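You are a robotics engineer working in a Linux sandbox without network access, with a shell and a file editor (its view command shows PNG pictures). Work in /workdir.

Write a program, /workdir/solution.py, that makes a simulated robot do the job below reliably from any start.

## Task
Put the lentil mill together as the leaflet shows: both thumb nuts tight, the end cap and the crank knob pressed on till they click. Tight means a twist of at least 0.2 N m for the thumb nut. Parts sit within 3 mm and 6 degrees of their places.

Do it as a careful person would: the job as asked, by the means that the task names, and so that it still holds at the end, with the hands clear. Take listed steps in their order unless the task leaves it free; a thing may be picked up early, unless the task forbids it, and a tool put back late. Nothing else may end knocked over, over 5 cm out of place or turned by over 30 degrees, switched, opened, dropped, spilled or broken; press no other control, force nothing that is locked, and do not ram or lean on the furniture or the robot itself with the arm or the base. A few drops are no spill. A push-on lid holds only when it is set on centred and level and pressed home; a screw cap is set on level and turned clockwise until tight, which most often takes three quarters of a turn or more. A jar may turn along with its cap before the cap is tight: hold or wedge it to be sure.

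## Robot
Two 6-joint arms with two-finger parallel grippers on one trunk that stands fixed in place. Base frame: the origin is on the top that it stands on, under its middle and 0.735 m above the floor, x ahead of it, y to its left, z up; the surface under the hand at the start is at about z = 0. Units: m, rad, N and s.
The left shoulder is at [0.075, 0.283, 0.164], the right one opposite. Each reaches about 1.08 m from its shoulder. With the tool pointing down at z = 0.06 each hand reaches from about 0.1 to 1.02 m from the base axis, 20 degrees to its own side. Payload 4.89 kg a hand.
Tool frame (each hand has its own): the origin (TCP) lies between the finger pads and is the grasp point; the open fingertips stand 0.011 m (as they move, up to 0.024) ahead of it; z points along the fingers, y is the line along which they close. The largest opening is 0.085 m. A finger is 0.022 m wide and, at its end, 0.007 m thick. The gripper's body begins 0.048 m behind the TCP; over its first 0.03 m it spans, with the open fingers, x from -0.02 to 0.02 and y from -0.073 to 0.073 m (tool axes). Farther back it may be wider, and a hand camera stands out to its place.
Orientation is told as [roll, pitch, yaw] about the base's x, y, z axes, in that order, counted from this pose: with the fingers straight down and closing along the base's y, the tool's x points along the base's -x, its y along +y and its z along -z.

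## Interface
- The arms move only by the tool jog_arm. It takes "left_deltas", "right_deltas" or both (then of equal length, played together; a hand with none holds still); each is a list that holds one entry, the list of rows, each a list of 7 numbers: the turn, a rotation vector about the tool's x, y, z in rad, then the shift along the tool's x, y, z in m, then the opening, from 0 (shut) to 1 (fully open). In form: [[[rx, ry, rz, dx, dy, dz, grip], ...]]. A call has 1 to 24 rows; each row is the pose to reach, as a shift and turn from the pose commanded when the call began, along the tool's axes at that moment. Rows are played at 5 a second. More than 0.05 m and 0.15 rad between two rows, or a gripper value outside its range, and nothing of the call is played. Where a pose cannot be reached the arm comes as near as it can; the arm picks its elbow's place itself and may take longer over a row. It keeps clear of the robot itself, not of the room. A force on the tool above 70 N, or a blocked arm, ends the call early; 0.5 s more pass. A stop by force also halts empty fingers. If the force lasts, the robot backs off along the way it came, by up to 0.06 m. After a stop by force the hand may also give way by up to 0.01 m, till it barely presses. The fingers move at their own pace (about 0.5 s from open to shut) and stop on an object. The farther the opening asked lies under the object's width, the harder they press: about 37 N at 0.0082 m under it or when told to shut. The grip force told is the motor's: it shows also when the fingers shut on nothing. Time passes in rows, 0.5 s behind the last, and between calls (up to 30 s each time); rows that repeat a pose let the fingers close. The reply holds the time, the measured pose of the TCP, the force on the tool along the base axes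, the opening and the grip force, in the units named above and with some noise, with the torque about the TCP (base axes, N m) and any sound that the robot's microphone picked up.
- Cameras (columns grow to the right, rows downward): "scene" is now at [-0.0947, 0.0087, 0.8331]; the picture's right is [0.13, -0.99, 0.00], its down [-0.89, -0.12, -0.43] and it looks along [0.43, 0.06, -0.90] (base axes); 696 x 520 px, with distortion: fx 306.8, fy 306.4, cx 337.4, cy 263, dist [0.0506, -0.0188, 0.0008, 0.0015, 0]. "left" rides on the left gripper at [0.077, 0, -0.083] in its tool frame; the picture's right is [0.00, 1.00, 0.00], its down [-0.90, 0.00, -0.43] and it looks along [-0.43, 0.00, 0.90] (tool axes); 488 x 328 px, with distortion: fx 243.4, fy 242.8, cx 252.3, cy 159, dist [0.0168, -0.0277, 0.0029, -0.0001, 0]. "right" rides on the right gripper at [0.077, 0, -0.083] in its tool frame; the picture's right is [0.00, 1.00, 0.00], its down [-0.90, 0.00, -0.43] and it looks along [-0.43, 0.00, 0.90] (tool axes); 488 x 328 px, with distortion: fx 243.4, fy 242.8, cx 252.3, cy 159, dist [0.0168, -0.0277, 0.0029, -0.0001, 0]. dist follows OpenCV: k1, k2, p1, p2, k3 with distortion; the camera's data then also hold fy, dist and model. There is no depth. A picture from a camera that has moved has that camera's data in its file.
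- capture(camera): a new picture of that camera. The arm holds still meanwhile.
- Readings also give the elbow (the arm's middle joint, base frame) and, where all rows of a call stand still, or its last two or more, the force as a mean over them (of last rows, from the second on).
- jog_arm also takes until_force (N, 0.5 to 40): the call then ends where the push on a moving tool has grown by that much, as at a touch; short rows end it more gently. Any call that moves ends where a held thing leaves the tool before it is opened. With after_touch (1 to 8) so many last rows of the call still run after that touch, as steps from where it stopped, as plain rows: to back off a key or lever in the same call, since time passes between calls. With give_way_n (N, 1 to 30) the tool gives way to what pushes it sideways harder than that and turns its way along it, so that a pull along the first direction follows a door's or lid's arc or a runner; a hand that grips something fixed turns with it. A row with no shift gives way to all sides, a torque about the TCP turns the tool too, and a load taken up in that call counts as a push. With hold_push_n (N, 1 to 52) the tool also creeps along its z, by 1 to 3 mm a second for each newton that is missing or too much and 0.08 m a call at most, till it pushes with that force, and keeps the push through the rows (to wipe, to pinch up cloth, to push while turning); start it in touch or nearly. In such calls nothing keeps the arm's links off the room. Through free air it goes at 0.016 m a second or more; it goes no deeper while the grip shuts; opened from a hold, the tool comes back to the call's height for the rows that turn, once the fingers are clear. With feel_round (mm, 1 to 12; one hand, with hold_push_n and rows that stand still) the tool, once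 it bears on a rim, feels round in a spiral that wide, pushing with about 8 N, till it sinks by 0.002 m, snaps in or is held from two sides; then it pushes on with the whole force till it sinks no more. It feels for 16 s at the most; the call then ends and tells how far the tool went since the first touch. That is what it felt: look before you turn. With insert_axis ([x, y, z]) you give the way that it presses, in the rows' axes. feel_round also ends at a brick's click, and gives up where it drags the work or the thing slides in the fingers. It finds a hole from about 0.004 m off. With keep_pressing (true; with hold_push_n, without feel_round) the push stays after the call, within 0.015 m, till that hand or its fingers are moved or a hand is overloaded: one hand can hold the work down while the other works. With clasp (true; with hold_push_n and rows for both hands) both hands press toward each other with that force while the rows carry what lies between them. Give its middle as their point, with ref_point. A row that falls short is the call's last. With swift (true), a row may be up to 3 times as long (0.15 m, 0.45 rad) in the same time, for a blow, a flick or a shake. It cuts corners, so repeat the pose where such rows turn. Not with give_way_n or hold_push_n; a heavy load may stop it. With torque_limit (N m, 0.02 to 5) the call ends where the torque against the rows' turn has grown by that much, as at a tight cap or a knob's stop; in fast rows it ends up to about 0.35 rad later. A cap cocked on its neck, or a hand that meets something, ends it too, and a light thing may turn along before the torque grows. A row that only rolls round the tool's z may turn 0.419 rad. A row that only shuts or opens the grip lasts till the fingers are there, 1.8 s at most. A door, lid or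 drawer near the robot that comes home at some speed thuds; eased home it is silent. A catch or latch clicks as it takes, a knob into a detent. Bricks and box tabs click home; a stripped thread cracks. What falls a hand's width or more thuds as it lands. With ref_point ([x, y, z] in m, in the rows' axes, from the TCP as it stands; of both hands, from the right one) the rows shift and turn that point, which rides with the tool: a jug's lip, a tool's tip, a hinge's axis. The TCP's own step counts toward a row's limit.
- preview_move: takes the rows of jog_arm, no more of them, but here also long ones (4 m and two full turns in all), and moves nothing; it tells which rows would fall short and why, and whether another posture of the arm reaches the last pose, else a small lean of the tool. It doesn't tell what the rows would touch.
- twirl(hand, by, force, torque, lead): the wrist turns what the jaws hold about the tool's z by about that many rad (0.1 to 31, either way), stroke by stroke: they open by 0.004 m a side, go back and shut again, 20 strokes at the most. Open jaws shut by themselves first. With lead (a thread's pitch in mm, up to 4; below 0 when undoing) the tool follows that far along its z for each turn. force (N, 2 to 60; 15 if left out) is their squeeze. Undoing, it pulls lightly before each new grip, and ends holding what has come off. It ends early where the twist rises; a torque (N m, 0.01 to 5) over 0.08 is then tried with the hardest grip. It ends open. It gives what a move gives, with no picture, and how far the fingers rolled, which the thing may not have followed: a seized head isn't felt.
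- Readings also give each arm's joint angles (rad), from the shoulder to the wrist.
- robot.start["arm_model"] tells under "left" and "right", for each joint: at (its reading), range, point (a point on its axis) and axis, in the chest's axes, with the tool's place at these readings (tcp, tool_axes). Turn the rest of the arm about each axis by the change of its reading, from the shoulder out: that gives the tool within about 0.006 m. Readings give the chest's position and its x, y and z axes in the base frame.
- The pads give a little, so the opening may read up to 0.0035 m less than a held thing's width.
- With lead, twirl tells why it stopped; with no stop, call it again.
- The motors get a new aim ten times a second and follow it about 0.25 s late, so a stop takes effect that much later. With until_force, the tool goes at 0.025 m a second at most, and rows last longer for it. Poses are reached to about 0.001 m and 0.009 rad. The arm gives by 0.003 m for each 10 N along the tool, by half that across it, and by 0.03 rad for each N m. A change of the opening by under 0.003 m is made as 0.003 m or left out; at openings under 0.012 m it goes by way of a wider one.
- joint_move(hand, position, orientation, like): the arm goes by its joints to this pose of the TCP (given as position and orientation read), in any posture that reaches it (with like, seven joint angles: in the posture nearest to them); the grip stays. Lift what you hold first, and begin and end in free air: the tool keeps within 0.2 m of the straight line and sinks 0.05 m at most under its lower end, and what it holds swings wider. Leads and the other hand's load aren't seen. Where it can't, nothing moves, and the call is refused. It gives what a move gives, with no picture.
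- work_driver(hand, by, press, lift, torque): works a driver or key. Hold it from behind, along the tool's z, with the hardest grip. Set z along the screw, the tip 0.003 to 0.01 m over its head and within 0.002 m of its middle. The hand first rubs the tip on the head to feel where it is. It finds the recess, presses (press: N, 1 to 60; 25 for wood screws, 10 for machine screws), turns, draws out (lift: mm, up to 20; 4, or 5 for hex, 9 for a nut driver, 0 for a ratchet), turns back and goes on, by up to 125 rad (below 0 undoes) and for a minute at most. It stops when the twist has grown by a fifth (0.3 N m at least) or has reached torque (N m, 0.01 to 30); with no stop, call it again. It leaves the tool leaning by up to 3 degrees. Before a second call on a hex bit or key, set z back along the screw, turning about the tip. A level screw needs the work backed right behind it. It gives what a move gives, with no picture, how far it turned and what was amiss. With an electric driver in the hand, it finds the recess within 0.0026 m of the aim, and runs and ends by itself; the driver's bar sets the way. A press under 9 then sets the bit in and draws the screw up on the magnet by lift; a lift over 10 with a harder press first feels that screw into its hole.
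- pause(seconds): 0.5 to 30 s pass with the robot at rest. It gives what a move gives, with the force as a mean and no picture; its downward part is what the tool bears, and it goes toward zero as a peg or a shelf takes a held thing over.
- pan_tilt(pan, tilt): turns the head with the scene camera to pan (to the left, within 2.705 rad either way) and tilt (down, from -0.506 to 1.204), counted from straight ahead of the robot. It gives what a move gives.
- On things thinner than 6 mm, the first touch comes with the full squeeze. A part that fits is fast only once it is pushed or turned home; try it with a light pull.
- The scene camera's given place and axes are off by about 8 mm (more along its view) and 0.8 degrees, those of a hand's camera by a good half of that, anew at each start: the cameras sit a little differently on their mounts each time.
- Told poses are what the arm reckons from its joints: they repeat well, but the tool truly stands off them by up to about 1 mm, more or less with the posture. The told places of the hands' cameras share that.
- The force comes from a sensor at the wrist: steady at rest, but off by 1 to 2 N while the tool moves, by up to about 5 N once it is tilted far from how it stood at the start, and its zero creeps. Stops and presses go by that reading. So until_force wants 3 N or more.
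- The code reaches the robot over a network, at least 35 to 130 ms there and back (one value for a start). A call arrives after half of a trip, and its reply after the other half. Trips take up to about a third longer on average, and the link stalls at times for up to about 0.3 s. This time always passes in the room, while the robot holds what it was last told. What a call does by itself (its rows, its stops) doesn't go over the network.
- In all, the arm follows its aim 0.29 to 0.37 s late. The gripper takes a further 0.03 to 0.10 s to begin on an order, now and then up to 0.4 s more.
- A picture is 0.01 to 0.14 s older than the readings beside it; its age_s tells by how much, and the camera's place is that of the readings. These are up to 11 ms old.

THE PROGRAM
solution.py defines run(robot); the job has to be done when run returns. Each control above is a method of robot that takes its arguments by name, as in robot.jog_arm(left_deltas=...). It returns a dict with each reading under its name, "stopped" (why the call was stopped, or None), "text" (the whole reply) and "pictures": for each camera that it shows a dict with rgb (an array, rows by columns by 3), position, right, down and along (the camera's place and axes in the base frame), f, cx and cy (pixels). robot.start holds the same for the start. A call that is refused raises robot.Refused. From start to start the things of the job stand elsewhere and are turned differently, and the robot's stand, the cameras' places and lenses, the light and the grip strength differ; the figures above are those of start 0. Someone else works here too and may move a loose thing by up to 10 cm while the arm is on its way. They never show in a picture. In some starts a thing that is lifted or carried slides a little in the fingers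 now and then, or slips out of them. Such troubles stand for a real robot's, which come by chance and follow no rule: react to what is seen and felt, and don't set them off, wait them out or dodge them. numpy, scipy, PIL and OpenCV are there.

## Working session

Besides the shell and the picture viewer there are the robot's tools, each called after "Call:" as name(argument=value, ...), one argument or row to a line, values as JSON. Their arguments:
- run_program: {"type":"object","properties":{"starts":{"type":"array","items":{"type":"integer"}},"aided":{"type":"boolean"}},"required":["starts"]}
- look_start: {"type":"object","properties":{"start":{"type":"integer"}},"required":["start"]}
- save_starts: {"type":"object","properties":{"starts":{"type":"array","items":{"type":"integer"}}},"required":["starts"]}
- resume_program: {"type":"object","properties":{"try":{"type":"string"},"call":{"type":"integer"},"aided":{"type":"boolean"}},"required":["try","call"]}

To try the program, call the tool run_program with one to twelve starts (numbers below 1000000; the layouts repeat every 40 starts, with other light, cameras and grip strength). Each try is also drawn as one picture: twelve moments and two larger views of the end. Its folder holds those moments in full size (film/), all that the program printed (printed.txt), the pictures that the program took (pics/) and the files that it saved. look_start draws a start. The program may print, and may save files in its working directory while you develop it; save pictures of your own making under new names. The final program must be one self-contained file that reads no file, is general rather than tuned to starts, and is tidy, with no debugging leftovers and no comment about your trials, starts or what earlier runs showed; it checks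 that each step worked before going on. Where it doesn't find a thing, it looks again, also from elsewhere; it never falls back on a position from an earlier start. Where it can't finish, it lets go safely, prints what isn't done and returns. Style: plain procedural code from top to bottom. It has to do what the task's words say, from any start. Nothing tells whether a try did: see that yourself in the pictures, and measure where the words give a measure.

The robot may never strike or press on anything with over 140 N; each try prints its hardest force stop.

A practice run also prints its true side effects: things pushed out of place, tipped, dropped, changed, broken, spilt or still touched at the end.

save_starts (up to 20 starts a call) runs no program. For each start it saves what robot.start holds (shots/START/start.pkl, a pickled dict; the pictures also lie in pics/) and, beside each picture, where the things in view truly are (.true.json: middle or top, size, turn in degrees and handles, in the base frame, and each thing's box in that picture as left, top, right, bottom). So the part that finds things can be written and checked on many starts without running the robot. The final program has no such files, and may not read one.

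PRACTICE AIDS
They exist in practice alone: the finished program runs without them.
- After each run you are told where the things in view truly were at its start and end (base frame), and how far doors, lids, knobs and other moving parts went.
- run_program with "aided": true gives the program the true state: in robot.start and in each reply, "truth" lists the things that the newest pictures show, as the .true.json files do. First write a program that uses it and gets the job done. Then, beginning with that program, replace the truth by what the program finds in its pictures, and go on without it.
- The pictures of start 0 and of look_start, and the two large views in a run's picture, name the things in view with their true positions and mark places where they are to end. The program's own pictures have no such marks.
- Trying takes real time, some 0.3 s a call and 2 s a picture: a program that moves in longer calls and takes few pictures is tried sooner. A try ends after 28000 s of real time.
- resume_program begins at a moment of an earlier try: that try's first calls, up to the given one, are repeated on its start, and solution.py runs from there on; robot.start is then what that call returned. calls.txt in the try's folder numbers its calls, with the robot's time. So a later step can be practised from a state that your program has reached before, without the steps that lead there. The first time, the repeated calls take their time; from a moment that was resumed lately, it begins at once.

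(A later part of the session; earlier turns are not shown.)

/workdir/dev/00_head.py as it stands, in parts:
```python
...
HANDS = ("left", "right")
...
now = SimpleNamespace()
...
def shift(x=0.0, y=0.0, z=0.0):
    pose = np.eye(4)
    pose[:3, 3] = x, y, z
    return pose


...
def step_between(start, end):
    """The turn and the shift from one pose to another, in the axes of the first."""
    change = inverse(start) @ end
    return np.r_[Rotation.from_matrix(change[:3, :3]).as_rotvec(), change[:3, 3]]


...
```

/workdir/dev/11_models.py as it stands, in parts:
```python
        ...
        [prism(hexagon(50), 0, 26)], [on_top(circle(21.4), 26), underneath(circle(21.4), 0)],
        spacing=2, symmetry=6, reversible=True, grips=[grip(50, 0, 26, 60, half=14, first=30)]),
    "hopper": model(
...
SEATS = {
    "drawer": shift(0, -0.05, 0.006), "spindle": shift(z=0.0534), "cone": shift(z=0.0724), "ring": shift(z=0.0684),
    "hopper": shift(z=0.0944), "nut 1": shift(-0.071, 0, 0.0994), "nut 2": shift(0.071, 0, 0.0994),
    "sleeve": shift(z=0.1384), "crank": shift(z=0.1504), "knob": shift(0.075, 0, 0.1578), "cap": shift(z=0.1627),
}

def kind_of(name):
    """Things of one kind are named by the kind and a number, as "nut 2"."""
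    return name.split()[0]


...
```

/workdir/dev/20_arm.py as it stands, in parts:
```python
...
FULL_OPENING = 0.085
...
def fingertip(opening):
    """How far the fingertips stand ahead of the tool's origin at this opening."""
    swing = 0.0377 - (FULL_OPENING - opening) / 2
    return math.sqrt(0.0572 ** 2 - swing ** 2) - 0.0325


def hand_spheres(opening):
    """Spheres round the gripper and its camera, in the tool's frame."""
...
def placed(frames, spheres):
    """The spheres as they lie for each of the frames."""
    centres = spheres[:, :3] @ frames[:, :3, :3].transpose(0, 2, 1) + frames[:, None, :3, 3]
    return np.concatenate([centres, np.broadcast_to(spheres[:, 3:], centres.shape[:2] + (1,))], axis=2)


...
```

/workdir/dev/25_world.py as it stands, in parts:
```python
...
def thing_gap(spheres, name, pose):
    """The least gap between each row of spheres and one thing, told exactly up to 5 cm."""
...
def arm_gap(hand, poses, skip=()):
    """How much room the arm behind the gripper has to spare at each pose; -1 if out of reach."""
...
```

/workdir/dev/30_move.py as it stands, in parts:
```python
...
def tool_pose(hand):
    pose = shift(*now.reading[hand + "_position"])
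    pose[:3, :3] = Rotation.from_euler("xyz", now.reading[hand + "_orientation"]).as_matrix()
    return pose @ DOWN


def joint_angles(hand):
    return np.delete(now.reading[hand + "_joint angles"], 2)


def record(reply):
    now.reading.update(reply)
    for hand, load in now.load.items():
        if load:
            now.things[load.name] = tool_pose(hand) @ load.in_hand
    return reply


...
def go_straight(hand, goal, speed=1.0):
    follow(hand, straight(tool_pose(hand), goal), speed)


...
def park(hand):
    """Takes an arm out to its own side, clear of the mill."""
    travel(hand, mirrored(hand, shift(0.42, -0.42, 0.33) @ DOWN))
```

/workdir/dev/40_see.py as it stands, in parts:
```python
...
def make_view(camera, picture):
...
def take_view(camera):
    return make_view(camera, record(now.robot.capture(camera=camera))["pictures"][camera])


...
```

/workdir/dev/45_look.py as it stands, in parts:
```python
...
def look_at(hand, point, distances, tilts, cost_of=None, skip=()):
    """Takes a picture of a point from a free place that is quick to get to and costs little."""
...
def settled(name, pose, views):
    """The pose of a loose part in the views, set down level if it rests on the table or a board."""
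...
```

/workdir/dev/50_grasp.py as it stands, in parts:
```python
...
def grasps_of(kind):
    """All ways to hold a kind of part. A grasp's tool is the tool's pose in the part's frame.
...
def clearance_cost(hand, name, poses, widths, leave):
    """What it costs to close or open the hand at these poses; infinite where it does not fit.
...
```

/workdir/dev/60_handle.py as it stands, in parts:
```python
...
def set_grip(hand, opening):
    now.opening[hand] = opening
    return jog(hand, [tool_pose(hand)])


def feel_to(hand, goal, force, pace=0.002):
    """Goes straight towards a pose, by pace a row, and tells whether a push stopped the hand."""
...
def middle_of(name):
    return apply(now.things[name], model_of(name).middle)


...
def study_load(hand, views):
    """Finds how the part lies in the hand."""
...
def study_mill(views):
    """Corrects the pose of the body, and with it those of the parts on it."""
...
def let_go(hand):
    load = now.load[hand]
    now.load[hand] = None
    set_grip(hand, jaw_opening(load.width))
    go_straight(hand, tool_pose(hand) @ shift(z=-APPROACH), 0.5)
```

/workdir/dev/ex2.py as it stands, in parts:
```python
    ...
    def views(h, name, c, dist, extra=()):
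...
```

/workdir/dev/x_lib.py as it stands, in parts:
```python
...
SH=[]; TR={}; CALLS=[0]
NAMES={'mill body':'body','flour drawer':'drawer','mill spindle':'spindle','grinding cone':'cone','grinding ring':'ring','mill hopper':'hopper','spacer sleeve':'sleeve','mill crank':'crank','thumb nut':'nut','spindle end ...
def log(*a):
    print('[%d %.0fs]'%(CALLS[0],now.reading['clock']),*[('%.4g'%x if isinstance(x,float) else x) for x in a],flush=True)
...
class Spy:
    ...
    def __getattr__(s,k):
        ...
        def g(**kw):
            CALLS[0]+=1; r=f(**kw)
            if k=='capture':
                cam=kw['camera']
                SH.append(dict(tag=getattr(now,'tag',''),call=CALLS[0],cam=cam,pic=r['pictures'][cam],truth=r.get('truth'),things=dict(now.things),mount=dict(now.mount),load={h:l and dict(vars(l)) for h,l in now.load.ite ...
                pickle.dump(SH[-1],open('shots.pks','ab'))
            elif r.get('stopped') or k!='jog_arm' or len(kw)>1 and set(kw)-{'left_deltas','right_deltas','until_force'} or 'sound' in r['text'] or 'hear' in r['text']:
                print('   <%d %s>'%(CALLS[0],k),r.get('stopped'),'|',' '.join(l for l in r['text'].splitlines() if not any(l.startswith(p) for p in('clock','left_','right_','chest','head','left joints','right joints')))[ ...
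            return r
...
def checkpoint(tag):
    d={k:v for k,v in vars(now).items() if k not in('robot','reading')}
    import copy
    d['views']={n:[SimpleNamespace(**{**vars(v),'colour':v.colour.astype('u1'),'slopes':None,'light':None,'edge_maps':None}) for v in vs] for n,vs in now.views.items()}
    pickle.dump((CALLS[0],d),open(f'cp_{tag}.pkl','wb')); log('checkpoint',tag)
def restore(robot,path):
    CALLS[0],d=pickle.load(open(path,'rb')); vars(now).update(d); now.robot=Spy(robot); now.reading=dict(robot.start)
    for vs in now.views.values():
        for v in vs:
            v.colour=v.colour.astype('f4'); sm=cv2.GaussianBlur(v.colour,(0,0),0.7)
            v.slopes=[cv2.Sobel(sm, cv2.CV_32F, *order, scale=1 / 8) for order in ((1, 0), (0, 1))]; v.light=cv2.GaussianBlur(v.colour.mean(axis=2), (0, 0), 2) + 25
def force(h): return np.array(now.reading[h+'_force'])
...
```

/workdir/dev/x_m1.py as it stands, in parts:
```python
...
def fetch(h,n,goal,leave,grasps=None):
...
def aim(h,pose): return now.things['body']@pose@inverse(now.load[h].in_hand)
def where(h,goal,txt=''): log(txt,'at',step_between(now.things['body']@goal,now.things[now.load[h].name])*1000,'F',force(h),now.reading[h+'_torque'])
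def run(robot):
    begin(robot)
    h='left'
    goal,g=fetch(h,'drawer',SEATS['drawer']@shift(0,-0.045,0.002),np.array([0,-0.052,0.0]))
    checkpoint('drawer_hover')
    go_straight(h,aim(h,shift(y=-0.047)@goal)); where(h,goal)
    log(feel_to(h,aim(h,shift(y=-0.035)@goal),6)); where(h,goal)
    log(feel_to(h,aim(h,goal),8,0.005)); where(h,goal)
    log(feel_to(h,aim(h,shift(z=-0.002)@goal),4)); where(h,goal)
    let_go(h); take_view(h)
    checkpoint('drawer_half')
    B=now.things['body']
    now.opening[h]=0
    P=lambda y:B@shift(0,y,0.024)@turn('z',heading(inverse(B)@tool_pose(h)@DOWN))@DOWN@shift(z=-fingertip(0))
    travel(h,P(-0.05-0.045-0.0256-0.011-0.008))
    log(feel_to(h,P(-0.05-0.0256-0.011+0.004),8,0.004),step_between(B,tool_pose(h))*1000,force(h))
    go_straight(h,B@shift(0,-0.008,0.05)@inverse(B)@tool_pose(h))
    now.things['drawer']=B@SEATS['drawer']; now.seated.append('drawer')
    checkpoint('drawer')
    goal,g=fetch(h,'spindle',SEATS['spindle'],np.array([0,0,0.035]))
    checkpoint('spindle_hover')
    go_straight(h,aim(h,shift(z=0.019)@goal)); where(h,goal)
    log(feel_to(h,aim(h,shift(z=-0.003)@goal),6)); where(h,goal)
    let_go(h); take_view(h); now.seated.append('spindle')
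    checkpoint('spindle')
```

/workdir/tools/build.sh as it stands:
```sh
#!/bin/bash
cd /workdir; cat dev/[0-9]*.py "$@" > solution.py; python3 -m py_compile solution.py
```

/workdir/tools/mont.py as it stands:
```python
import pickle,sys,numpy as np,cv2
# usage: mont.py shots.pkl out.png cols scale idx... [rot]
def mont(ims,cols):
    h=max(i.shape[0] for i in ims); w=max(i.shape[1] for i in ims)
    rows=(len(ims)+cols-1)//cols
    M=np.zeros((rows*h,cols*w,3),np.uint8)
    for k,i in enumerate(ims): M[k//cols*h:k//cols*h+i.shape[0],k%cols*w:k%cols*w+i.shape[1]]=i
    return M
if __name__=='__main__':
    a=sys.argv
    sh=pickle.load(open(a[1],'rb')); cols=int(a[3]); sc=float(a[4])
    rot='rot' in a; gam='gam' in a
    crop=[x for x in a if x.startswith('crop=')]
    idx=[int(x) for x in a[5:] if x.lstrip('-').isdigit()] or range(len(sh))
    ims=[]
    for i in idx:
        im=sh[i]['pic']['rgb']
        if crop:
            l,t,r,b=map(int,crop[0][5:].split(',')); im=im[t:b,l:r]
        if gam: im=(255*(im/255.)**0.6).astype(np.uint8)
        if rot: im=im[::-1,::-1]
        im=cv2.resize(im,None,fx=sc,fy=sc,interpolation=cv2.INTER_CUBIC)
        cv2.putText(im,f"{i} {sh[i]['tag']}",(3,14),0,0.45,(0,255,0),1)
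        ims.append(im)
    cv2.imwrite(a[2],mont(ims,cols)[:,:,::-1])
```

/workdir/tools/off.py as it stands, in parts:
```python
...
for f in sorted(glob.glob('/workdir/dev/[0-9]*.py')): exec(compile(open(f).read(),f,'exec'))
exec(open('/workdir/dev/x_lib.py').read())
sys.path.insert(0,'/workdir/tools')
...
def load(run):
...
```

View /workdir/runs/011_start20/film.png

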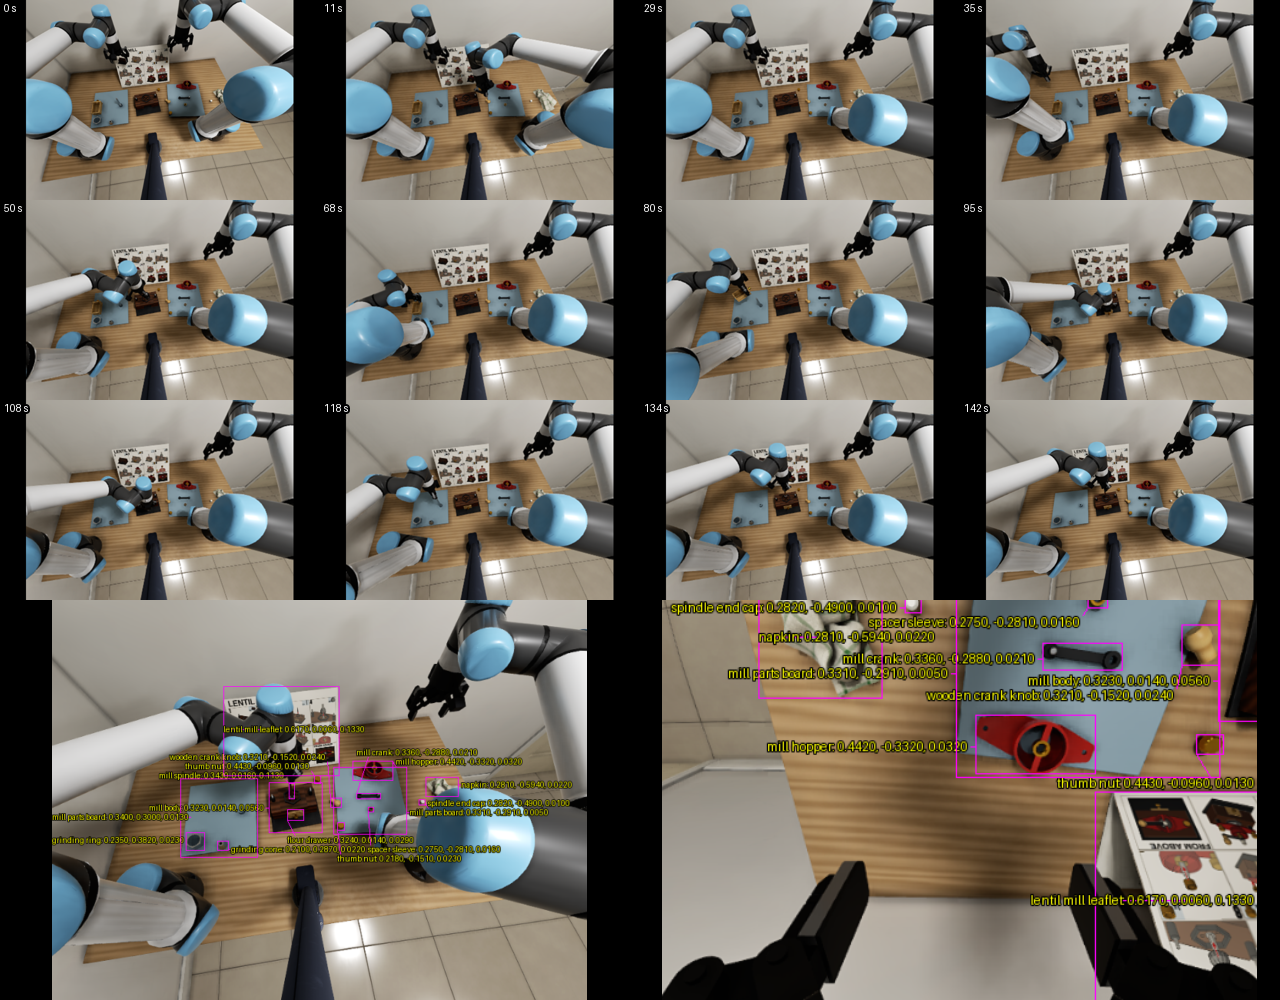

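```bash
cd /workdir && head -16 runs/011_start20/printed.txt; tail -3 runs/011_start20/calls.txt
```

```text
[29 55s] calib 0.6688 [array([ 4.52, -0.41, 12.53, -1.47,  2.25, -7.01]), array([  0.02,  -3.73, -12.18,   0.6 ,  -5.91,  -7.02])]
[29 55s] drawer 3 0.7027 [-0.01 -0.22  0.27] [89.08  0.02] 89 0
[29 55s] spindle 4 0.5612 [0.26 0.06 0.38] [-89.21   0.01] -90 0
[29 55s] cone 3 0.6033 [ 0.14 -0.45 -0.01] [-14.22   0.  ] -14 0
[29 55s] ring 3 0.706 [ 0.11 -0.08  0.22] [-92.95   0.01] -93 0
[29 55s] hopper 4 0.6263 [ 1.19 -0.21  0.26] [-103.11    0.01] -103 0
[29 55s] nut 1 7 0.5833 [-0.22 -0.2   0.88] [3.73 0.  ] 3 0
[29 55s] nut 2 8 0.5637 [ 0.82 -0.3   0.84] [101.18   0.  ] 100 0
[29 55s] sleeve 4 0.588 [0.69 0.04 0.3 ] [178.8   0. ] 179 0
[29 55s] crank 4 0.5625 [ 0.5  -0.2  -0.22] [-96.96   0.01] -97 0
[29 55s] knob 7 0.5127 [0.72 0.76 0.51] [-45.13  89.62] 17 90
[29 55s] cap 2 0.5346 [ 0.34 -0.16 -0.22] [149.   0.] 149 0
[29 55s] checkpoint start
[31 62s] inspect drawer 0.6685 [ 0.89  1.01 -4.06 -0.14 -0.07  0.69]
[31 62s] grasp 1.67 0 -6 [-0. 13.  7.]
[33 68s] pregrasp drawer 0.69 [-0.21 -0.39  1.5   0.27  0.   -0.05]
67 139.5 s jog_arm
68 141.4 s jog_arm
69 141.6 s capture
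```

```bash
cd /workdir
python3 - <<'EOF'
s=open('/workdir/dev/11_models.py').read()
old=s[s.index('    "drawer": shift(0, -0.05'):s.index('}\n\n\ndef kind_of')]
new='''    "drawer": shift(0, -0.05, 0.008), "spindle": shift(z=0.0525), "cone": shift(z=0.0715), "ring": shift(z=0.068),
    "hopper": shift(z=0.094), "nut 1": shift(-0.071, 0, 0.099), "nut 2": shift(0.071, 0, 0.099),
    "sleeve": shift(z=0.138), "crank": shift(z=0.15), "knob": shift(0.075, 0, 0.1575), "cap": shift(z=0.162),
'''
open('/workdir/dev/11_models.py','w').write(s.replace(old,new))
s=open('/workdir/dev/x_m1.py').read()
open('/workdir/dev/x_m0.py','w').write(s[:s.index('def run(')])
EOF
cat > dev/x_m2.py <<'EOF'
def down(h,goal,legs):
    for z,pace,f in legs:
        if f is None: go_straight(h,aim(h,shift(z=z)@goal)); where(h,goal); continue
        r=feel_to(h,aim(h,shift(z=z)@goal),f,pace); where(h,goal,'stop' if r else 'free')
        if r: return
def run(robot):
    restore(robot,'/workdir/runs/011_start20/cp_spindle.pkl')
    h='left'
    goal,g=fetch(h,'cone',shift(z=0.005)@SEATS['cone'],np.array([0,0,0.11]))
    checkpoint('cone_hover')
    down(h,goal,[(0.101,0,None),(0.075,0.002,6),(0,0.005,8)])
    let_go(h); take_view(h); now.seated.append('cone'); now.things['cone']=shift(z=-0.005)@now.things['cone']
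    checkpoint('cone')
    goal,g=fetch(h,'ring',SEATS['ring'],np.array([0,0,0.12]))
    checkpoint('ring_hover')
    down(h,goal,[(0.035,0,None)]); v=take_view(h); study_mill([v]); study_load(h,[v])
    down(h,goal,[(0.012,0,None),(-0.003,0.002,6)])
    let_go(h); take_view(h); now.seated.append('ring'); park(h)
    checkpoint('ring')
    h='right'
    goal,g=fetch(h,'hopper',SEATS['hopper'],np.array([0,0,0.095]))
    checkpoint('hopper_hover')
    down(h,goal,[(0.055,0,None),(0.022,0.004,6),(-0.003,0.002,6)])
    let_go(h); take_view(h); now.seated.append('hopper')
    checkpoint('hopper')
    goal,g=fetch(h,'nut 1',SEATS['nut 1'],np.array([0,0,0.03]),[g for g in grasps_of('nut') if g.tilt==0 and g.aside==0 and g.spot==0])
    checkpoint('nut_hover')
    down(h,goal,[(0.016,0,None),(0,0.001,4)])
    checkpoint('nut_on')
EOF
tools/build.sh dev/x_lib.py dev/x_m0.py dev/x_m2.py
```

```text
(no output)
```

Call:
resume_program(
  try="011_start20",
  call=69,
  aided=true,
)

```text
start 20: the program crashed; ended at 181 s after 19 calls; force stops 0; side effects: none; picture: runs/012_start20/film.png
truly, at the start (base frame, m): mill body middle [0.323, 0.014, 0.056], turned -86.0 degrees; flour drawer middle [0.345, 0.394, 0.031], turned 89.0 degrees; mill spindle middle [0.34, 0.22, 0.071], turned -90.0 degrees; grinding cone middle [0.21, 0.287, 0.022], turned -14.0 degrees; grinding ring middle [0.235, 0.382, 0.023], turned -93.0 degrees; mill hopper middle [0.442, -0.332, 0.032], turned -103.0 degrees; spacer sleeve middle [0.275, -0.281, 0.016], turned 179.0 degrees; mill crank middle [0.336, -0.288, 0.021], turned -97.0 degrees; thumb nut middle [0.218, -0.151, 0.023], turned 3.0 degrees; thumb nut middle [0.443, -0.096, 0.013], turned 100.0 degrees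; spindle end cap middle [0.282, -0.49, 0.01], turned 149.0 degrees; wooden crank knob middle [0.321, -0.152, 0.024], turned 17.0 degrees; lentil mill leaflet middle [0.617, 0.006, 0.133], turned -89.0 degrees; mill parts board middle [0.34, 0.3, 0.013], turned -90.0 degrees; mill parts board middle [0.331, -0.291, 0.005], turned -97.0 degrees
truly, at the end (base frame, m): mill body middle [0.323, 0.014, 0.056], turned -86.0 degrees; flour drawer middle [0.324, 0.014, 0.029], turned -86.0 degrees; mill spindle middle [0.343, 0.016, 0.113], turned -146.0 degrees; grinding cone middle [0.343, 0.015, 0.083], turned -26.0 degrees; grinding ring middle [0.235, 0.382, 0.023], turned -93.0 degrees; mill hopper middle [0.442, -0.332, 0.032], turned -103.0 degrees; spacer sleeve middle [0.275, -0.281, 0.016], turned 179.0 degrees; mill crank middle [0.336, -0.288, 0.021], turned -97.0 degrees; thumb nut middle [0.218, -0.151, 0.023], turned 3.0 degrees; thumb nut middle [0.443, -0.096, 0.013], turned 100.0 degrees; spindle end cap middle [0.282, -0.49, 0.01], turned 149.0 degrees; wooden crank knob middle [0.321, -0.152, 0.024], turned 17.0 degrees; mill parts board middle [0.34, 0.3, 0.013], turned -90.0 degrees; mill parts board middle [0.331, -0.291, 0.005], turned -97.0 degrees; napkin middle [0.281, -0.594, 0.022], its own corners [[0.389, -0.596, 0.006], [0.291, -0.558, 0.001], [0.171, -0.568, 0.001], [0.26, -0.652, 0.001]], 16% lying open
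[71 146s] inspect cone 0.5791 [-0.02  0.08  3.23  0.26  0.44 -0.01]
[71 146s] grasp 4.326 30 6 [-5.7   0.    6.83]
[73 151s] pregrasp cone 0.6165 [-0.01 -0.04  5.58 -0.06  0.06  0.04]
[76 156s] grip 0.0338 28.3 [-0.82 -3.61  1.33  0.05 -0.16 -0.09]
[78 158s] load cone 0.5321 [-1.47  5.34 -4.71  0.66 -0.04 -0.76] [ 9.09 13.59 21.86  0.5   0.12  0.69]
[80 162s] mill 0.7938 [-1.63 -0.33  0.62  0.43  0.06 -0.11]
[80 162s] load cone 0.6666 [ 0.86  7.6   1.56  0.74  0.25 -1.24] [ 9.01 11.9  21.1   0.49  0.11  0.64]
[80 162s] checkpoint cone_hover
[81 165s]  at [ -5.35   4.12  -3.36  -0.03   0.31 100.76] F [-0.8 -0.9  0.4] [0.03, -0.22, -0.08]
[82 168s] free at [-1.91 -2.9  -3.37 -0.3   0.2  75.32] F [-0.4 -1.2 -0.5] [0.1, -0.1, -0.07]
[83 172s] free at [ 6.77  0.12  4.63  0.14  0.17 -0.16] F [-0.9 -1.4  0. ] [0.1, -0.2, -0.1]
[86 176s] checkpoint cone
[88 181s] inspect ring 0.7029 [ 0.42 -0.01  4.07 -0.15  0.11  0.09]
Traceback (most recent call last):
  File "solution.py", line 1164, in run
    goal,g=fetch(h,'ring',SEATS['ring'],np.array([0,0,0.12]))
           ~~~~~^^^^^^^^^^^^^^^^^^^^^^^^^^^^^^^^^^^^^^^^^^^^^
  File "solution.py", line 1141, in fetch
    cost,g,goal=choose_grasp(h,n,now.things[n],alike(n,B@goal),B[:3,:3]@leave,grasps or grasps_of(kind_of(n)))
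    ^^^^^^^^^^^
TypeError: cannot unpack non-iterable NoneType object
```

```bash
cd /workdir && cat >> tools/off.py <<'EOF'
def shots(run):
    out=[]
    with open(f'/workdir/runs/{run}/shots.pks','rb') as f:
        while True:
            try: out.append(pickle.load(f))
            except EOFError: return out
def state(s):
    now.reading=s['reading']; now.things=dict(s['things']); now.mount=s['mount']; now.load={h:l and SimpleNamespace(**l) for h,l in s['load'].items()}
    now.opening={h:s['reading'][h+'_gripper_width'] for h in HANDS}
    v=make_view(s['cam'],s['pic']); v.tag=s['tag']; v.call=s['call']; return v
EOF
cat > tools/t4.py <<'EOF'
exec(open('/workdir/tools/off.py').read())
from collections import Counter
S=shots('012_start20'); state(S[-1]); now.back_wall=.76; now.left_wall=.68
B=now.things['body']
for n in('ring',):
    G=grasps_of(n); T=np.array([g.tool for g in G]); W=np.array([g.width for g in G])
    c=clearance_cost('left',n,now.things[n]@T,W,np.array([0,0,.04])); print('pick',Counter(g.tilt for g,k in zip(G,c) if np.isfinite(k)))
    P=B@SEATS[n]@T
    c=clearance_cost('left',n,P,W,np.array([0,0,.12])); print('place',Counter(g.tilt for g,k in zip(G,c) if np.isfinite(k)))
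    for g,p in zip(G,P):
        if g.tilt in(30,45) and g.aside==0 and g.tool[0,1]>0.99*0+0.9:
            sp=placed(p[None],hand_spheres(.05))
            print(g.tilt,(g.tool@shift(z=fingertip(g.width)))[:3,3]*1000,{k:round(thing_gap(sp,k,now.things[k])[0]*1e3,1) for k in('body','spindle','cone')},arm_gap('left',p[None]))
EOF
python3 tools/t4.py
```

```text
pick Counter({-30: 22, 30: 22, -45: 16, 45: 16, -15: 13, 60: 8})
place Counter()
30 [ 0.    0.5  12.13] {'body': -2.0, 'spindle': 17.7, 'cone': 8.4} [0.03]
30 [ 0.    1.25 10.83] {'body': -3.3, 'spindle': 17.0, 'cone': 8.4} [0.03]
30 [0.   2.   9.54] {'body': -3.6, 'spindle': 16.2, 'cone': 8.4} [0.03]
30 [0.  3.  7.8] {'body': -5.1, 'spindle': 15.2, 'cone': 8.4} [0.03]
30 [0.   4.5  5.21] {'body': -5.1, 'spindle': 13.8, 'cone': 8.4} [0.03]
30 [0.   6.5  1.74] {'body': -5.1, 'spindle': 11.8, 'cone': 8.4} [0.03]
45 [ 0.    0.71 12.29] {'body': -4.1, 'spindle': 17.9, 'cone': 8.4} [0.02]
45 [ 0.    1.77 11.23] {'body': -3.8, 'spindle': 17.5, 'cone': 8.4} [0.02]
45 [ 0.    2.83 10.17] {'body': -4.9, 'spindle': 17.2, 'cone': 8.4} [0.02]
45 [0.   4.24 8.76] {'body': -5.1, 'spindle': 17.0, 'cone': 8.4} [0.02]
45 [0.   6.36 6.64] {'body': -5.1, 'spindle': 16.7, 'cone': 8.4} [0.02]
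45 [0.   9.19 3.81] {'body': -5.1, 'spindle': 16.6, 'cone': 8.4} [0.02]
```

```bash
cd /workdir && sed -i 's/grips=\[grip(50, 0, 26, 60, half=14, first=30)\]/grips=[grip(50, 10, 26, 60, half=14, first=30)]/' dev/11_models.py && python3 - <<'EOF'
s=open('/workdir/dev/x_m2.py').read()
a=s.index("    goal,g=fetch(h,'cone'"); b=s.index("    goal,g=fetch(h,'ring'")
s=s[:a]+s[b:]
s=s.replace('011_start20/cp_spindle','012_start20/cp_cone')
open('/workdir/dev/x_m2.py','w').write(s)
EOF
tools/build.sh dev/x_lib.py dev/x_m0.py dev/x_m2.py; tail -4 runs/012_start20/calls.txt
```

```text
85 175.5 s jog_arm
86 175.7 s capture
87 181.3 s jog_arm
88 181.4 s capture
```

Call:
resume_program(
  try="012_start20",
  call=86,
)

```text
start 20: the program ran to its end; ended at 272 s after 49 calls; force stops 0; side effects: lm nut0 is still touched; picture: runs/013_start20/film.png
truly, at the start (base frame, m): mill body middle [0.323, 0.014, 0.056], turned -86.0 degrees; flour drawer middle [0.345, 0.394, 0.031], turned 89.0 degrees; mill spindle middle [0.34, 0.22, 0.071], turned -90.0 degrees; grinding cone middle [0.21, 0.287, 0.022], turned -14.0 degrees; grinding ring middle [0.235, 0.382, 0.023], turned -93.0 degrees; mill hopper middle [0.442, -0.332, 0.032], turned -103.0 degrees; spacer sleeve middle [0.275, -0.281, 0.016], turned 179.0 degrees; mill crank middle [0.336, -0.288, 0.021], turned -97.0 degrees; thumb nut middle [0.218, -0.151, 0.023], turned 3.0 degrees; thumb nut middle [0.443, -0.096, 0.013], turned 100.0 degrees; spindle end cap middle [0.282, -0.49, 0.01], turned 149.0 degrees; wooden crank knob middle [0.321, -0.152, 0.024], turned 17.0 degrees; lentil mill leaflet middle [0.617, 0.006, 0.133], turned -89.0 degrees; mill parts board middle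 [0.34, 0.3, 0.013], turned -90.0 degrees; mill parts board middle [0.331, -0.291, 0.005], turned -97.0 degrees
truly, at the end (base frame, m): mill body middle [0.323, 0.014, 0.056], turned -86.0 degrees; flour drawer middle [0.324, 0.014, 0.029], turned -86.0 degrees; mill spindle middle [0.343, 0.016, 0.113], turned -146.0 degrees; grinding cone middle [0.343, 0.016, 0.083], turned -26.0 degrees; grinding ring middle [0.343, 0.016, 0.081], turned -147.0 degrees; mill hopper middle [0.343, 0.016, 0.116], turned -86.0 degrees; spacer sleeve middle [0.275, -0.281, 0.016], turned 179.0 degrees; mill crank middle [0.336, -0.288, 0.021], turned -97.0 degrees; thumb nut middle [0.338, 0.087, 0.118], turned 19.0 degrees; thumb nut middle [0.443, -0.096, 0.013], turned 100.0 degrees; wooden crank knob middle [0.324, -0.155, 0.024], turned -46.0 degrees; mill parts board middle [0.34, 0.3, 0.013], turned -90.0 degrees; lentil mill leaflet middle [0.617, 0.006, 0.133], turned -89.0 degrees; mill parts board middle [0.331, -0.291, 0.005], turned -97.0 degrees
d pose now lies on the row's line, as far along as the tool got
[101 205s] stop at [ 4.1  -2.25 -2.72 -0.1  -0.23 -0.11] F [-0.3 -1.4 -1.4] [0.13, -0.13, -0.07]
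[105 213s] checkpoint ring
[107 216s] inspect hopper 0.661 [ 0.17 -0.61  0.53 -0.1  -0.15  0.22]
[107 216s] grasp 1.265 0 0 [-0.  0. 27.]
[109 221s] pregrasp hopper 0.6524 [ 0.66 -0.32  0.83 -0.08  0.    0.28]
[112 226s] grip 0.0673 28 [ 1.78 -3.64 -3.58  0.64  0.57 -0.46]
[114 228s] load hopper 0.6216 [-1.04 -3.93  2.18  0.02  0.31  0.07] [1.59 1.97 1.61 0.08 0.06 0.1 ]
[116 234s] mill 0.6363 [ 0.4  -0.35  2.93 -0.9   0.5  -1.21]
[116 234s] load hopper 0.6308 [ 0.55  0.15  3.85 -0.41  0.19 -0.03] [1.5  2.   1.68 0.08 0.05 0.1 ]
[116 234s] checkpoint hopper_hover
[117 236s]  at [-0.26  0.42  3.87  0.61  0.38 54.57] F [ 0.3 -0.3 -0.7] [0.05, 0.06, 0.02]
[118 239s] free at [-0.27  0.44 -4.13  0.07  0.26 22.57] F [ 0.4 -0.5 -0.6] [0.08, 0.07, 0.01]
   <119 jog_arm> stopped in row 13 (right hand): the force on the tool changed by as much as was asked; the commanded pose now lies on the row's line, as far along as the tool got | stopped in row 13 (right hand): the force on the tool changed by as much as was asked; the commanded pose now lies on the row's line, as far along as the tool got
[119 242s] stop at [ 0.26 -1.51  3.87 -0.47  0.26  1.07] F [ 0.1 -1.   0.8] [0.07, 0.01, 0.01]
[122 245s] checkpoint hopper
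[124 252s] inspect nut 1 0.542 [-0.05  0.02  2.01  0.27  0.26  0.11]
[124 252s] grasp 1.611 0 0 [0.  0.  6.5]
[126 255s] pregrasp nut 1 0.5553 [ -0.01   0.01 -27.19   0.13   0.24   0.19]
[129 260s] grip 0.0247 28 [ 1.98 -1.07  3.45  0.21 -0.25 -0.37]
[131 262s] load nut 1 0.6481 [ 1.53 -0.29 -0.57  0.07  0.53 -0.45] [ 8.69 12.35 29.23  0.56  0.15  0.65]
[133 267s] mill 0.5393 [ 0.02  0.26  1.2  -0.37  0.21  0.22]
[133 267s] load nut 1 0.5212 [ 0.9  10.91  0.46 -0.98  0.38  0.38] [ 8.97 17.58 29.29  0.65  0.16  0.7 ]
[133 267s] checkpoint nut_hover
[134 269s]  at [-2.5  -1.04  3.07  0.04  0.62 15.67] F [ 0.1 -0.3  0.1] [0.05, 0.03, 0.02]
   <135 jog_arm> stopped in row 11 (right hand): the force on the tool changed by as much as was asked; the commanded pose now lies on the row's line, as far along as the tool got | stopped in row 11 (right hand): the force on the tool changed by as much as was asked; the commanded pose now lies on the row's line, as far along as the tool got
[135 272s] stop at [-2.5  -1.04  3.07 -0.55 -0.23  7.07] F [-0.2 -1.3  1. ] [0.09, 0.01, 0.02]
[135 272s] checkpoint nut_on
```

```bash
cd /workdir && python3 - <<'EOF'
s=open('/workdir/dev/x_lib.py').read()
s=s.replace("""r.get('stopped'),'|',' '.join(""","""' '.join(""").replace("""'right joints')))[:400],flush=True)""","""'right joints'))).replace('the force on the tool changed by as much as was asked; the commanded pose now lies on the row\\'s line, as far along as the tool got','touch')[:500],flush=True)""")
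open('/workdir/dev/x_lib.py','w').write(s)
EOF
cat > dev/x_m3.py <<'EOF'
def run(robot):
    restore(robot,'/workdir/runs/013_start20/cp_nut_on.pkl')
    h='right'; B=now.things['body']; now.load[h]=None
    def nz():
        take_view(h); return [(t['centre'],t['yaw'],t['tilt']) for t in SH[-1]['truth'] if t['name']=='thumb nut' and t['centre'][2]>0.05]
    log(nz(),step_between(B,tool_pose(h))*1000)
    for i in range(5):
        r=record(now.robot.twirl(hand=h,by=10,force=15,torque=0.28,lead=1.0))
        log(nz(),step_between(B,tool_pose(h))*1000,force(h),r[h+'_torque'],r[h+'_gripper_width'],joint_angles(h)[5],[k for k in r if not k.startswith(('left','right'))])
EOF
tools/build.sh dev/x_lib.py dev/x_m0.py dev/x_m3.py
```

```text
(no output)
```

Call:
resume_program(
  try="013_start20",
  call=135,
  aided=true,
)

```text
start 20: the program ran to its end; ended at 456 s after 11 calls; force stops 0; side effects: none; picture: runs/014_start20/film.png
truly, at the start (base frame, m): mill body middle [0.323, 0.014, 0.056], turned -86.0 degrees; flour drawer middle [0.345, 0.394, 0.031], turned 89.0 degrees; mill spindle middle [0.34, 0.22, 0.071], turned -90.0 degrees; grinding cone middle [0.21, 0.287, 0.022], turned -14.0 degrees; grinding ring middle [0.235, 0.382, 0.023], turned -93.0 degrees; mill hopper middle [0.442, -0.332, 0.032], turned -103.0 degrees; spacer sleeve middle [0.275, -0.281, 0.016], turned 179.0 degrees; mill crank middle [0.336, -0.288, 0.021], turned -97.0 degrees; thumb nut middle [0.218, -0.151, 0.023], turned 3.0 degrees; thumb nut middle [0.443, -0.096, 0.013], turned 100.0 degrees; spindle end cap middle [0.282, -0.49, 0.01], turned 149.0 degrees; wooden crank knob middle [0.321, -0.152, 0.024], turned 17.0 degrees; lentil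 mill leaflet middle [0.617, 0.006, 0.133], turned -89.0 degrees; mill parts board middle [0.34, 0.3, 0.013], turned -90.0 degrees; mill parts board middle [0.331, -0.291, 0.005], turned -97.0 degrees
truly, at the end (base frame, m): mill body middle [0.323, 0.014, 0.056], turned -86.0 degrees; flour drawer middle [0.324, 0.014, 0.029], turned -86.0 degrees; mill spindle middle [0.343, 0.016, 0.113], turned -146.0 degrees; grinding cone middle [0.343, 0.016, 0.083], turned -26.0 degrees; grinding ring middle [0.343, 0.016, 0.081], turned -147.0 degrees; mill hopper middle [0.343, 0.017, 0.116], turned -86.0 degrees; spacer sleeve middle [0.275, -0.281, 0.016], turned 179.0 degrees; mill crank middle [0.336, -0.288, 0.021], turned -97.0 degrees; thumb nut middle [0.338, 0.087, 0.112], turned -60.0 degrees; thumb nut middle [0.443, -0.096, 0.013], turned 100.0 degrees; wooden crank knob middle [0.324, -0.155, 0.024], turned -46.0 degrees; mill parts board middle [0.34, 0.3, 0.013], turned -90.0 degrees; lentil mill leaflet middle [0.617, 0.006, 0.133], turned -89.0 degrees; mill parts board middle [0.331, -0.291, 0.005], turned -97.0 degrees
[136 272s] [([0.338, 0.087, 0.118], 19.0, 0)] [-2902.12  1196.88    -2.13   -70.7     -0.42   136.78]
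   <137 twirl> fingers rolled: 10.001 strokes: 5
[138 313s] [([0.338, 0.087, 0.116], 166.0, 0)] [ 2437.59 -1963.85    -3.73   -70.29    -0.35   135.48] [ 0.7 -0.6  0.2] [0.07, 0.1, 0.0] 0.0365 0.546 ['stopped', 'text', 'clock', 'chest position', 'chest axes', 'head pan, tilt', 'fingers rolled', 'strokes', 'truth', 'pictures']
   <139 twirl> fingers rolled: 10.001 strokes: 5
[140 353s] [([0.338, 0.087, 0.115], -50.0, 0)] [ 1756.39 -2575.25   -12.25   -69.88    -0.18   134.68] [ 0.4 -0.1  0. ] [0.0, 0.08, 0.02] 0.0365 1.127 ['stopped', 'text', 'clock', 'chest position', 'chest axes', 'head pan, tilt', 'fingers rolled', 'strokes', 'truth', 'pictures']
   <141 twirl> fingers rolled: 10.001 strokes: 5
[142 395s] [([0.338, 0.087, 0.113], 96.0, 0)] [  949.15 -2967.04     2.16   -70.22    -0.65   133.08] [0.2 0.  0.1] [-0.01, 0.04, 0.0] 0.0372 1.707 ['stopped', 'text', 'clock', 'chest position', 'chest axes', 'head pan, tilt', 'fingers rolled', 'strokes', 'truth', 'pictures']
   <143 twirl> fingers rolled: 9.617 strokes: 5 stopped: the twist at the wrist rose to the torque asked for
[144 442s] [([0.338, 0.087, 0.112], -59.0, 0)] [ 1992.86 -2389.99   -20.16   -70.23    -0.85   131.78] [0.1 0.  0.4] [-0.02, 0.02, 0.03] 0.0365 0.934 ['stopped', 'text', 'clock', 'chest position', 'chest axes', 'head pan, tilt', 'fingers rolled', 'strokes', 'truth', 'pictures']
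   <145 twirl> fingers rolled: 0.349 strokes: 2 stopped: the twist at the wrist rose to the torque asked for
[146 455s] [([0.338, 0.087, 0.112], -60.0, 0)] [ 1432.51 -2757.98     3.62   -70.42    -0.74   131.68] [ 0.3 -0.8  0.4] [0.11, 0.05, 0.03] 0.0372 1.365 ['stopped', 'text', 'clock', 'chest position', 'chest axes', 'head pan, tilt', 'fingers rolled', 'strokes', 'truth', 'pictures']
```

```bash
cd /workdir
cat > dev/x_m4.py <<'EOF'
def down(h,goal,legs):
    for z,pace,f in legs:
        if f is None: go_straight(h,aim(h,shift(z=z)@goal)); where(h,goal); continue
        r=feel_to(h,aim(h,shift(z=z)@goal),f,pace); where(h,goal,'stop' if r else 'free')
        if r: return
def roll(hand, angle, sink=0.0, **options):
    count = math.ceil(abs(angle) / 0.4); grip=now.opening[hand]/FULL_OPENING
    rows=[[0,0,angle*k/count,0,0,sink*k/count,grip] for k in range(1,count+1)]
    return record(now.robot.jog_arm(**{hand+'_deltas':[rows]},**options))
def tr(h,name):
    take_view(h); return [(t['centre'],t['yaw'],t['tilt']) for t in SH[-1]['truth'] if NAMES.get(t['name'])==name and t['centre'][2]>0.05]
def run(robot):
    restore(robot,'/workdir/runs/013_start20/cp_nut_on.pkl'); CALLS[0]=146
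    h='right'; B=now.things['body']; now.load[h]=None; now.opening[h]=0.038
    go_straight(h,shift(z=0.05)@tool_pose(h)); now.things['nut 1']=B@SEATS['nut 1']; now.seated.append('nut 1')
    goal,g=fetch(h,'nut 2',SEATS['nut 2'],np.array([0,0,0.03]),[g for g in grasps_of('nut') if g.tilt==0 and g.aside==0 and g.spot==0 and g.tool[2,3]>0.033])
    down(h,goal,[(0.016,0,None),(0,0.001,4)]); now.load[h]=None
    done=0
    while done<32:
        a=min(33-done,2.7-joint_angles(h)[5])
        r=roll(h,a,a/6.283*0.001,torque_limit=0.15); done+=a
        log(done,tr(h,'nut'),step_between(B,tool_pose(h))[3:]*1000,force(h),r[h+'_torque'],joint_angles(h)[5])
        if r['stopped']: break
        set_grip(h,0.034)
        roll(h,(-2.7 if done<32 else 0)-joint_angles(h)[5]); set_grip(h,0.018)
    r=record(now.robot.twirl(hand=h,by=20,force=15,torque=0.3,lead=1.0)); log(tr(h,'nut'))
    now.opening[h]=0.038; go_straight(h,shift(z=0.05)@tool_pose(h)); now.things['nut 2']=now.things['body']@SEATS['nut 2']; now.seated.append('nut 2')
    checkpoint('nuts')
    goal,g=fetch(h,'sleeve',SEATS['sleeve'],np.array([0,0,0.055]))
    down(h,goal,[(0.04,0,None),(-0.003,0.002,6)]); let_go(h); log(tr(h,'sleeve')); now.seated.append('sleeve')
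    checkpoint('sleeve')
    goal,g=fetch(h,'crank',SEATS['crank'],np.array([0,0,0.045]))
    checkpoint('crank_hover')
    down(h,goal,[(0.028,0,None),(-0.003,0.002,6)]); let_go(h); log(tr(h,'crank')); now.seated.append('crank')
    checkpoint('crank')
    goal,g=fetch(h,'cap',SEATS['cap'],np.array([0,0,0.032]))
    checkpoint('cap_hover')
    down(h,goal,[(0.016,0,None),(-0.003,0.001,5)]); down(h,goal,[(-0.012,0.001,30)]); let_go(h); log(tr(h,'cap')); now.seated.append('cap')
    checkpoint('cap')
    n='knob'; c=middle_of(n); v=look_at(h,c,[.2],[.3],skip=[n]); now.things[n],s=settled(n,now.things[n],[v]); now.views[n]=[v]; log(s)
    goal,g=fetch(h,'knob',SEATS['knob'],np.array([0,0,0.032]))
    checkpoint('knob_hover')
    down(h,goal,[(0.018,0,None),(-0.003,0.001,5)]); down(h,goal,[(-0.012,0.001,30)]); let_go(h); log(tr(h,'knob')); now.seated.append('knob')
    park(h)
EOF
tools/build.sh dev/x_lib.py dev/x_m0.py dev/x_m4.py
```

```text
(no output)
```

Call:
resume_program(
  try="014_start20",
  call=146,
  aided=true,
)

```text
start 20: the program crashed; ended at 680 s after 101 calls; force stops 0; side effects: none; picture: runs/015_start20/film.png
truly, at the start (base frame, m): mill body middle [0.323, 0.014, 0.056], turned -86.0 degrees; flour drawer middle [0.345, 0.394, 0.031], turned 89.0 degrees; mill spindle middle [0.34, 0.22, 0.071], turned -90.0 degrees; grinding cone middle [0.21, 0.287, 0.022], turned -14.0 degrees; grinding ring middle [0.235, 0.382, 0.023], turned -93.0 degrees; mill hopper middle [0.442, -0.332, 0.032], turned -103.0 degrees; spacer sleeve middle [0.275, -0.281, 0.016], turned 179.0 degrees; mill crank middle [0.336, -0.288, 0.021], turned -97.0 degrees; thumb nut middle [0.218, -0.151, 0.023], turned 3.0 degrees;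 thumb nut middle [0.443, -0.096, 0.013], turned 100.0 degrees; spindle end cap middle [0.282, -0.49, 0.01], turned 149.0 degrees; wooden crank knob middle [0.321, -0.152, 0.024], turned 17.0 degrees; lentil mill leaflet middle [0.617, 0.006, 0.133], turned -89.0 degrees; mill parts board middle [0.34, 0.3, 0.013], turned -90.0 degrees; mill parts board middle [0.331, -0.291, 0.005], turned -97.0 degrees
truly, at the end (base frame, m): mill body middle [0.323, 0.014, 0.056], turned -86.0 degrees; flour drawer middle [0.324, 0.014, 0.029], turned -86.0 degrees; grinding cone middle [0.343, 0.015, 0.083], turned -26.0 degrees; grinding ring middle [0.343, 0.015, 0.081], turned -147.0 degrees; mill hopper middle [0.343, 0.016, 0.116], turned -86.0 degrees; mill crank middle [0.345, -0.022, 0.159], turned -86.0 degrees; thumb nut middle [0.338, 0.086, 0.112], turned -60.0 degrees; thumb nut middle [0.347, -0.055, 0.112], turned 107.0 degrees; spindle end cap middle [0.343, 0.016, 0.173], turned -125.0 degrees; wooden crank knob middle [0.324, -0.155, 0.024], turned -46.0 degrees; lentil mill leaflet middle [0.617, 0.006, 0.133], turned -89.0 degrees; mill parts board middle [0.34, 0.3, 0.013], turned -90.0 degrees; mill parts board middle [0.331, -0.291, 0.005], turned -97.0 degrees
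4.47  4.14 -0.12 -0.42  0.34]
[223 626s] load crank 0.4869 [  3.88 -17.58  -5.73  -0.07   0.34  -0.35] [7.8  6.82 2.78 0.09 0.15 0.25]
[225 630s] mill 0.7752 [-0.35 -0.63  0.81 -0.14  0.37 -0.22]
[225 630s] load crank 0.3928 [ 5.04 -6.81 -0.83  0.42 -0.02 -0.73] [8.01 8.44 3.1  0.15 0.16 0.25]
[225 630s] checkpoint crank_hover
[226 632s]  at [-0.98 -1.92  2.36  0.22  0.87 27.93] F [0.5 0.  0.4] [-0.01, 0.06, 0.04]
[227 636s] free at [ 1.11  5.82 -6.62 -0.28 -0.31 -0.27] F [-0.5 -0.6  5.8] [-0.08, 0.06, 0.05]
[230 639s] [([0.345, -0.022, 0.159], -87.0, 4)]
[230 639s] checkpoint crank
[232 645s] inspect cap 0.52 [-0.03 -0.01 -5.73 -0.04 -0.42  0.12]
[232 645s] grasp 1.826 15 0 [ 0.62 -0.17  5.59]
[234 652s] pregrasp cap 0.4985 [ 0.03  0.01 -1.99  0.01  0.16 -0.  ]
[237 657s] grip 0.0156 27.9 [ 3.15 -1.79 -4.34 -0.59 -0.15  0.11]
[239 658s] load cap 0.5493 [ 0.8   5.2   3.04  0.57  0.34 -0.65] [ 9.67 20.94 29.24  0.94  0.16  1.21]
[242 666s] mill 0.8089 [ 0.22 -0.25 -0.1   0.06 -0.33  0.21]
[242 666s] load cap 0.6163 [ 0.27 16.54  1.36  1.08  0.21 -1.91] [ 9.15 18.58 28.4   0.91  0.14  1.2 ]
[242 666s] checkpoint cap_hover
[243 668s]  at [-2.13 -1.03  3.34  0.53  0.56 16.14] F [-0.1 -0.7  0.9] [0.09, -0.05, 0.0]
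   <244 jog_arm> stopped in row 18 (right hand): touch
[244 672s] stop at [-2.13 -1.03  3.34  0.22  0.44  2.14] F [-0.1 -0.3  1.9] [0.06, -0.06, -0.01]
   <245 jog_arm> heard: snap
[245 676s] free at [ 7.    6.86 -5.86 -1.64 -0.08 -3.41] F [-0.4 -1.3 23.2] [-0.03, 0.07, 0.0]
Traceback (most recent call last):
  File "solution.py", line 1188, in run
    down(h,goal,[(0.016,0,None),(-0.003,0.001,5)]); down(h,goal,[(-0.012,0.001,30)]); let_go(h); log(tr(h,'cap')); now.seated.append('cap')
                                                                                      ~~~~~~^^^
  File "solution.py", line 1065, in let_go
    go_straight(hand, tool_pose(hand) @ shift(z=-APPROACH), 0.5)
    ~~~~~~~~~~~^^^^^^^^^^^^^^^^^^^^^^^^^^^^^^^^^^^^^^^^^^^^^^^^^
  File "solution.py", line 548, in go_straight
    follow(hand, straight(tool_pose(hand), goal), speed)
    ~~~~~~^^^^^^^^^^^^^^^^^^^^^^^^^^^^^^^^^^^^^^^^^^^^^^
  File "solution.py", line 544, in follow
    raise Failed(f"the {hand} arm fell short")
<run_path>.Failed: the right arm fell short
```

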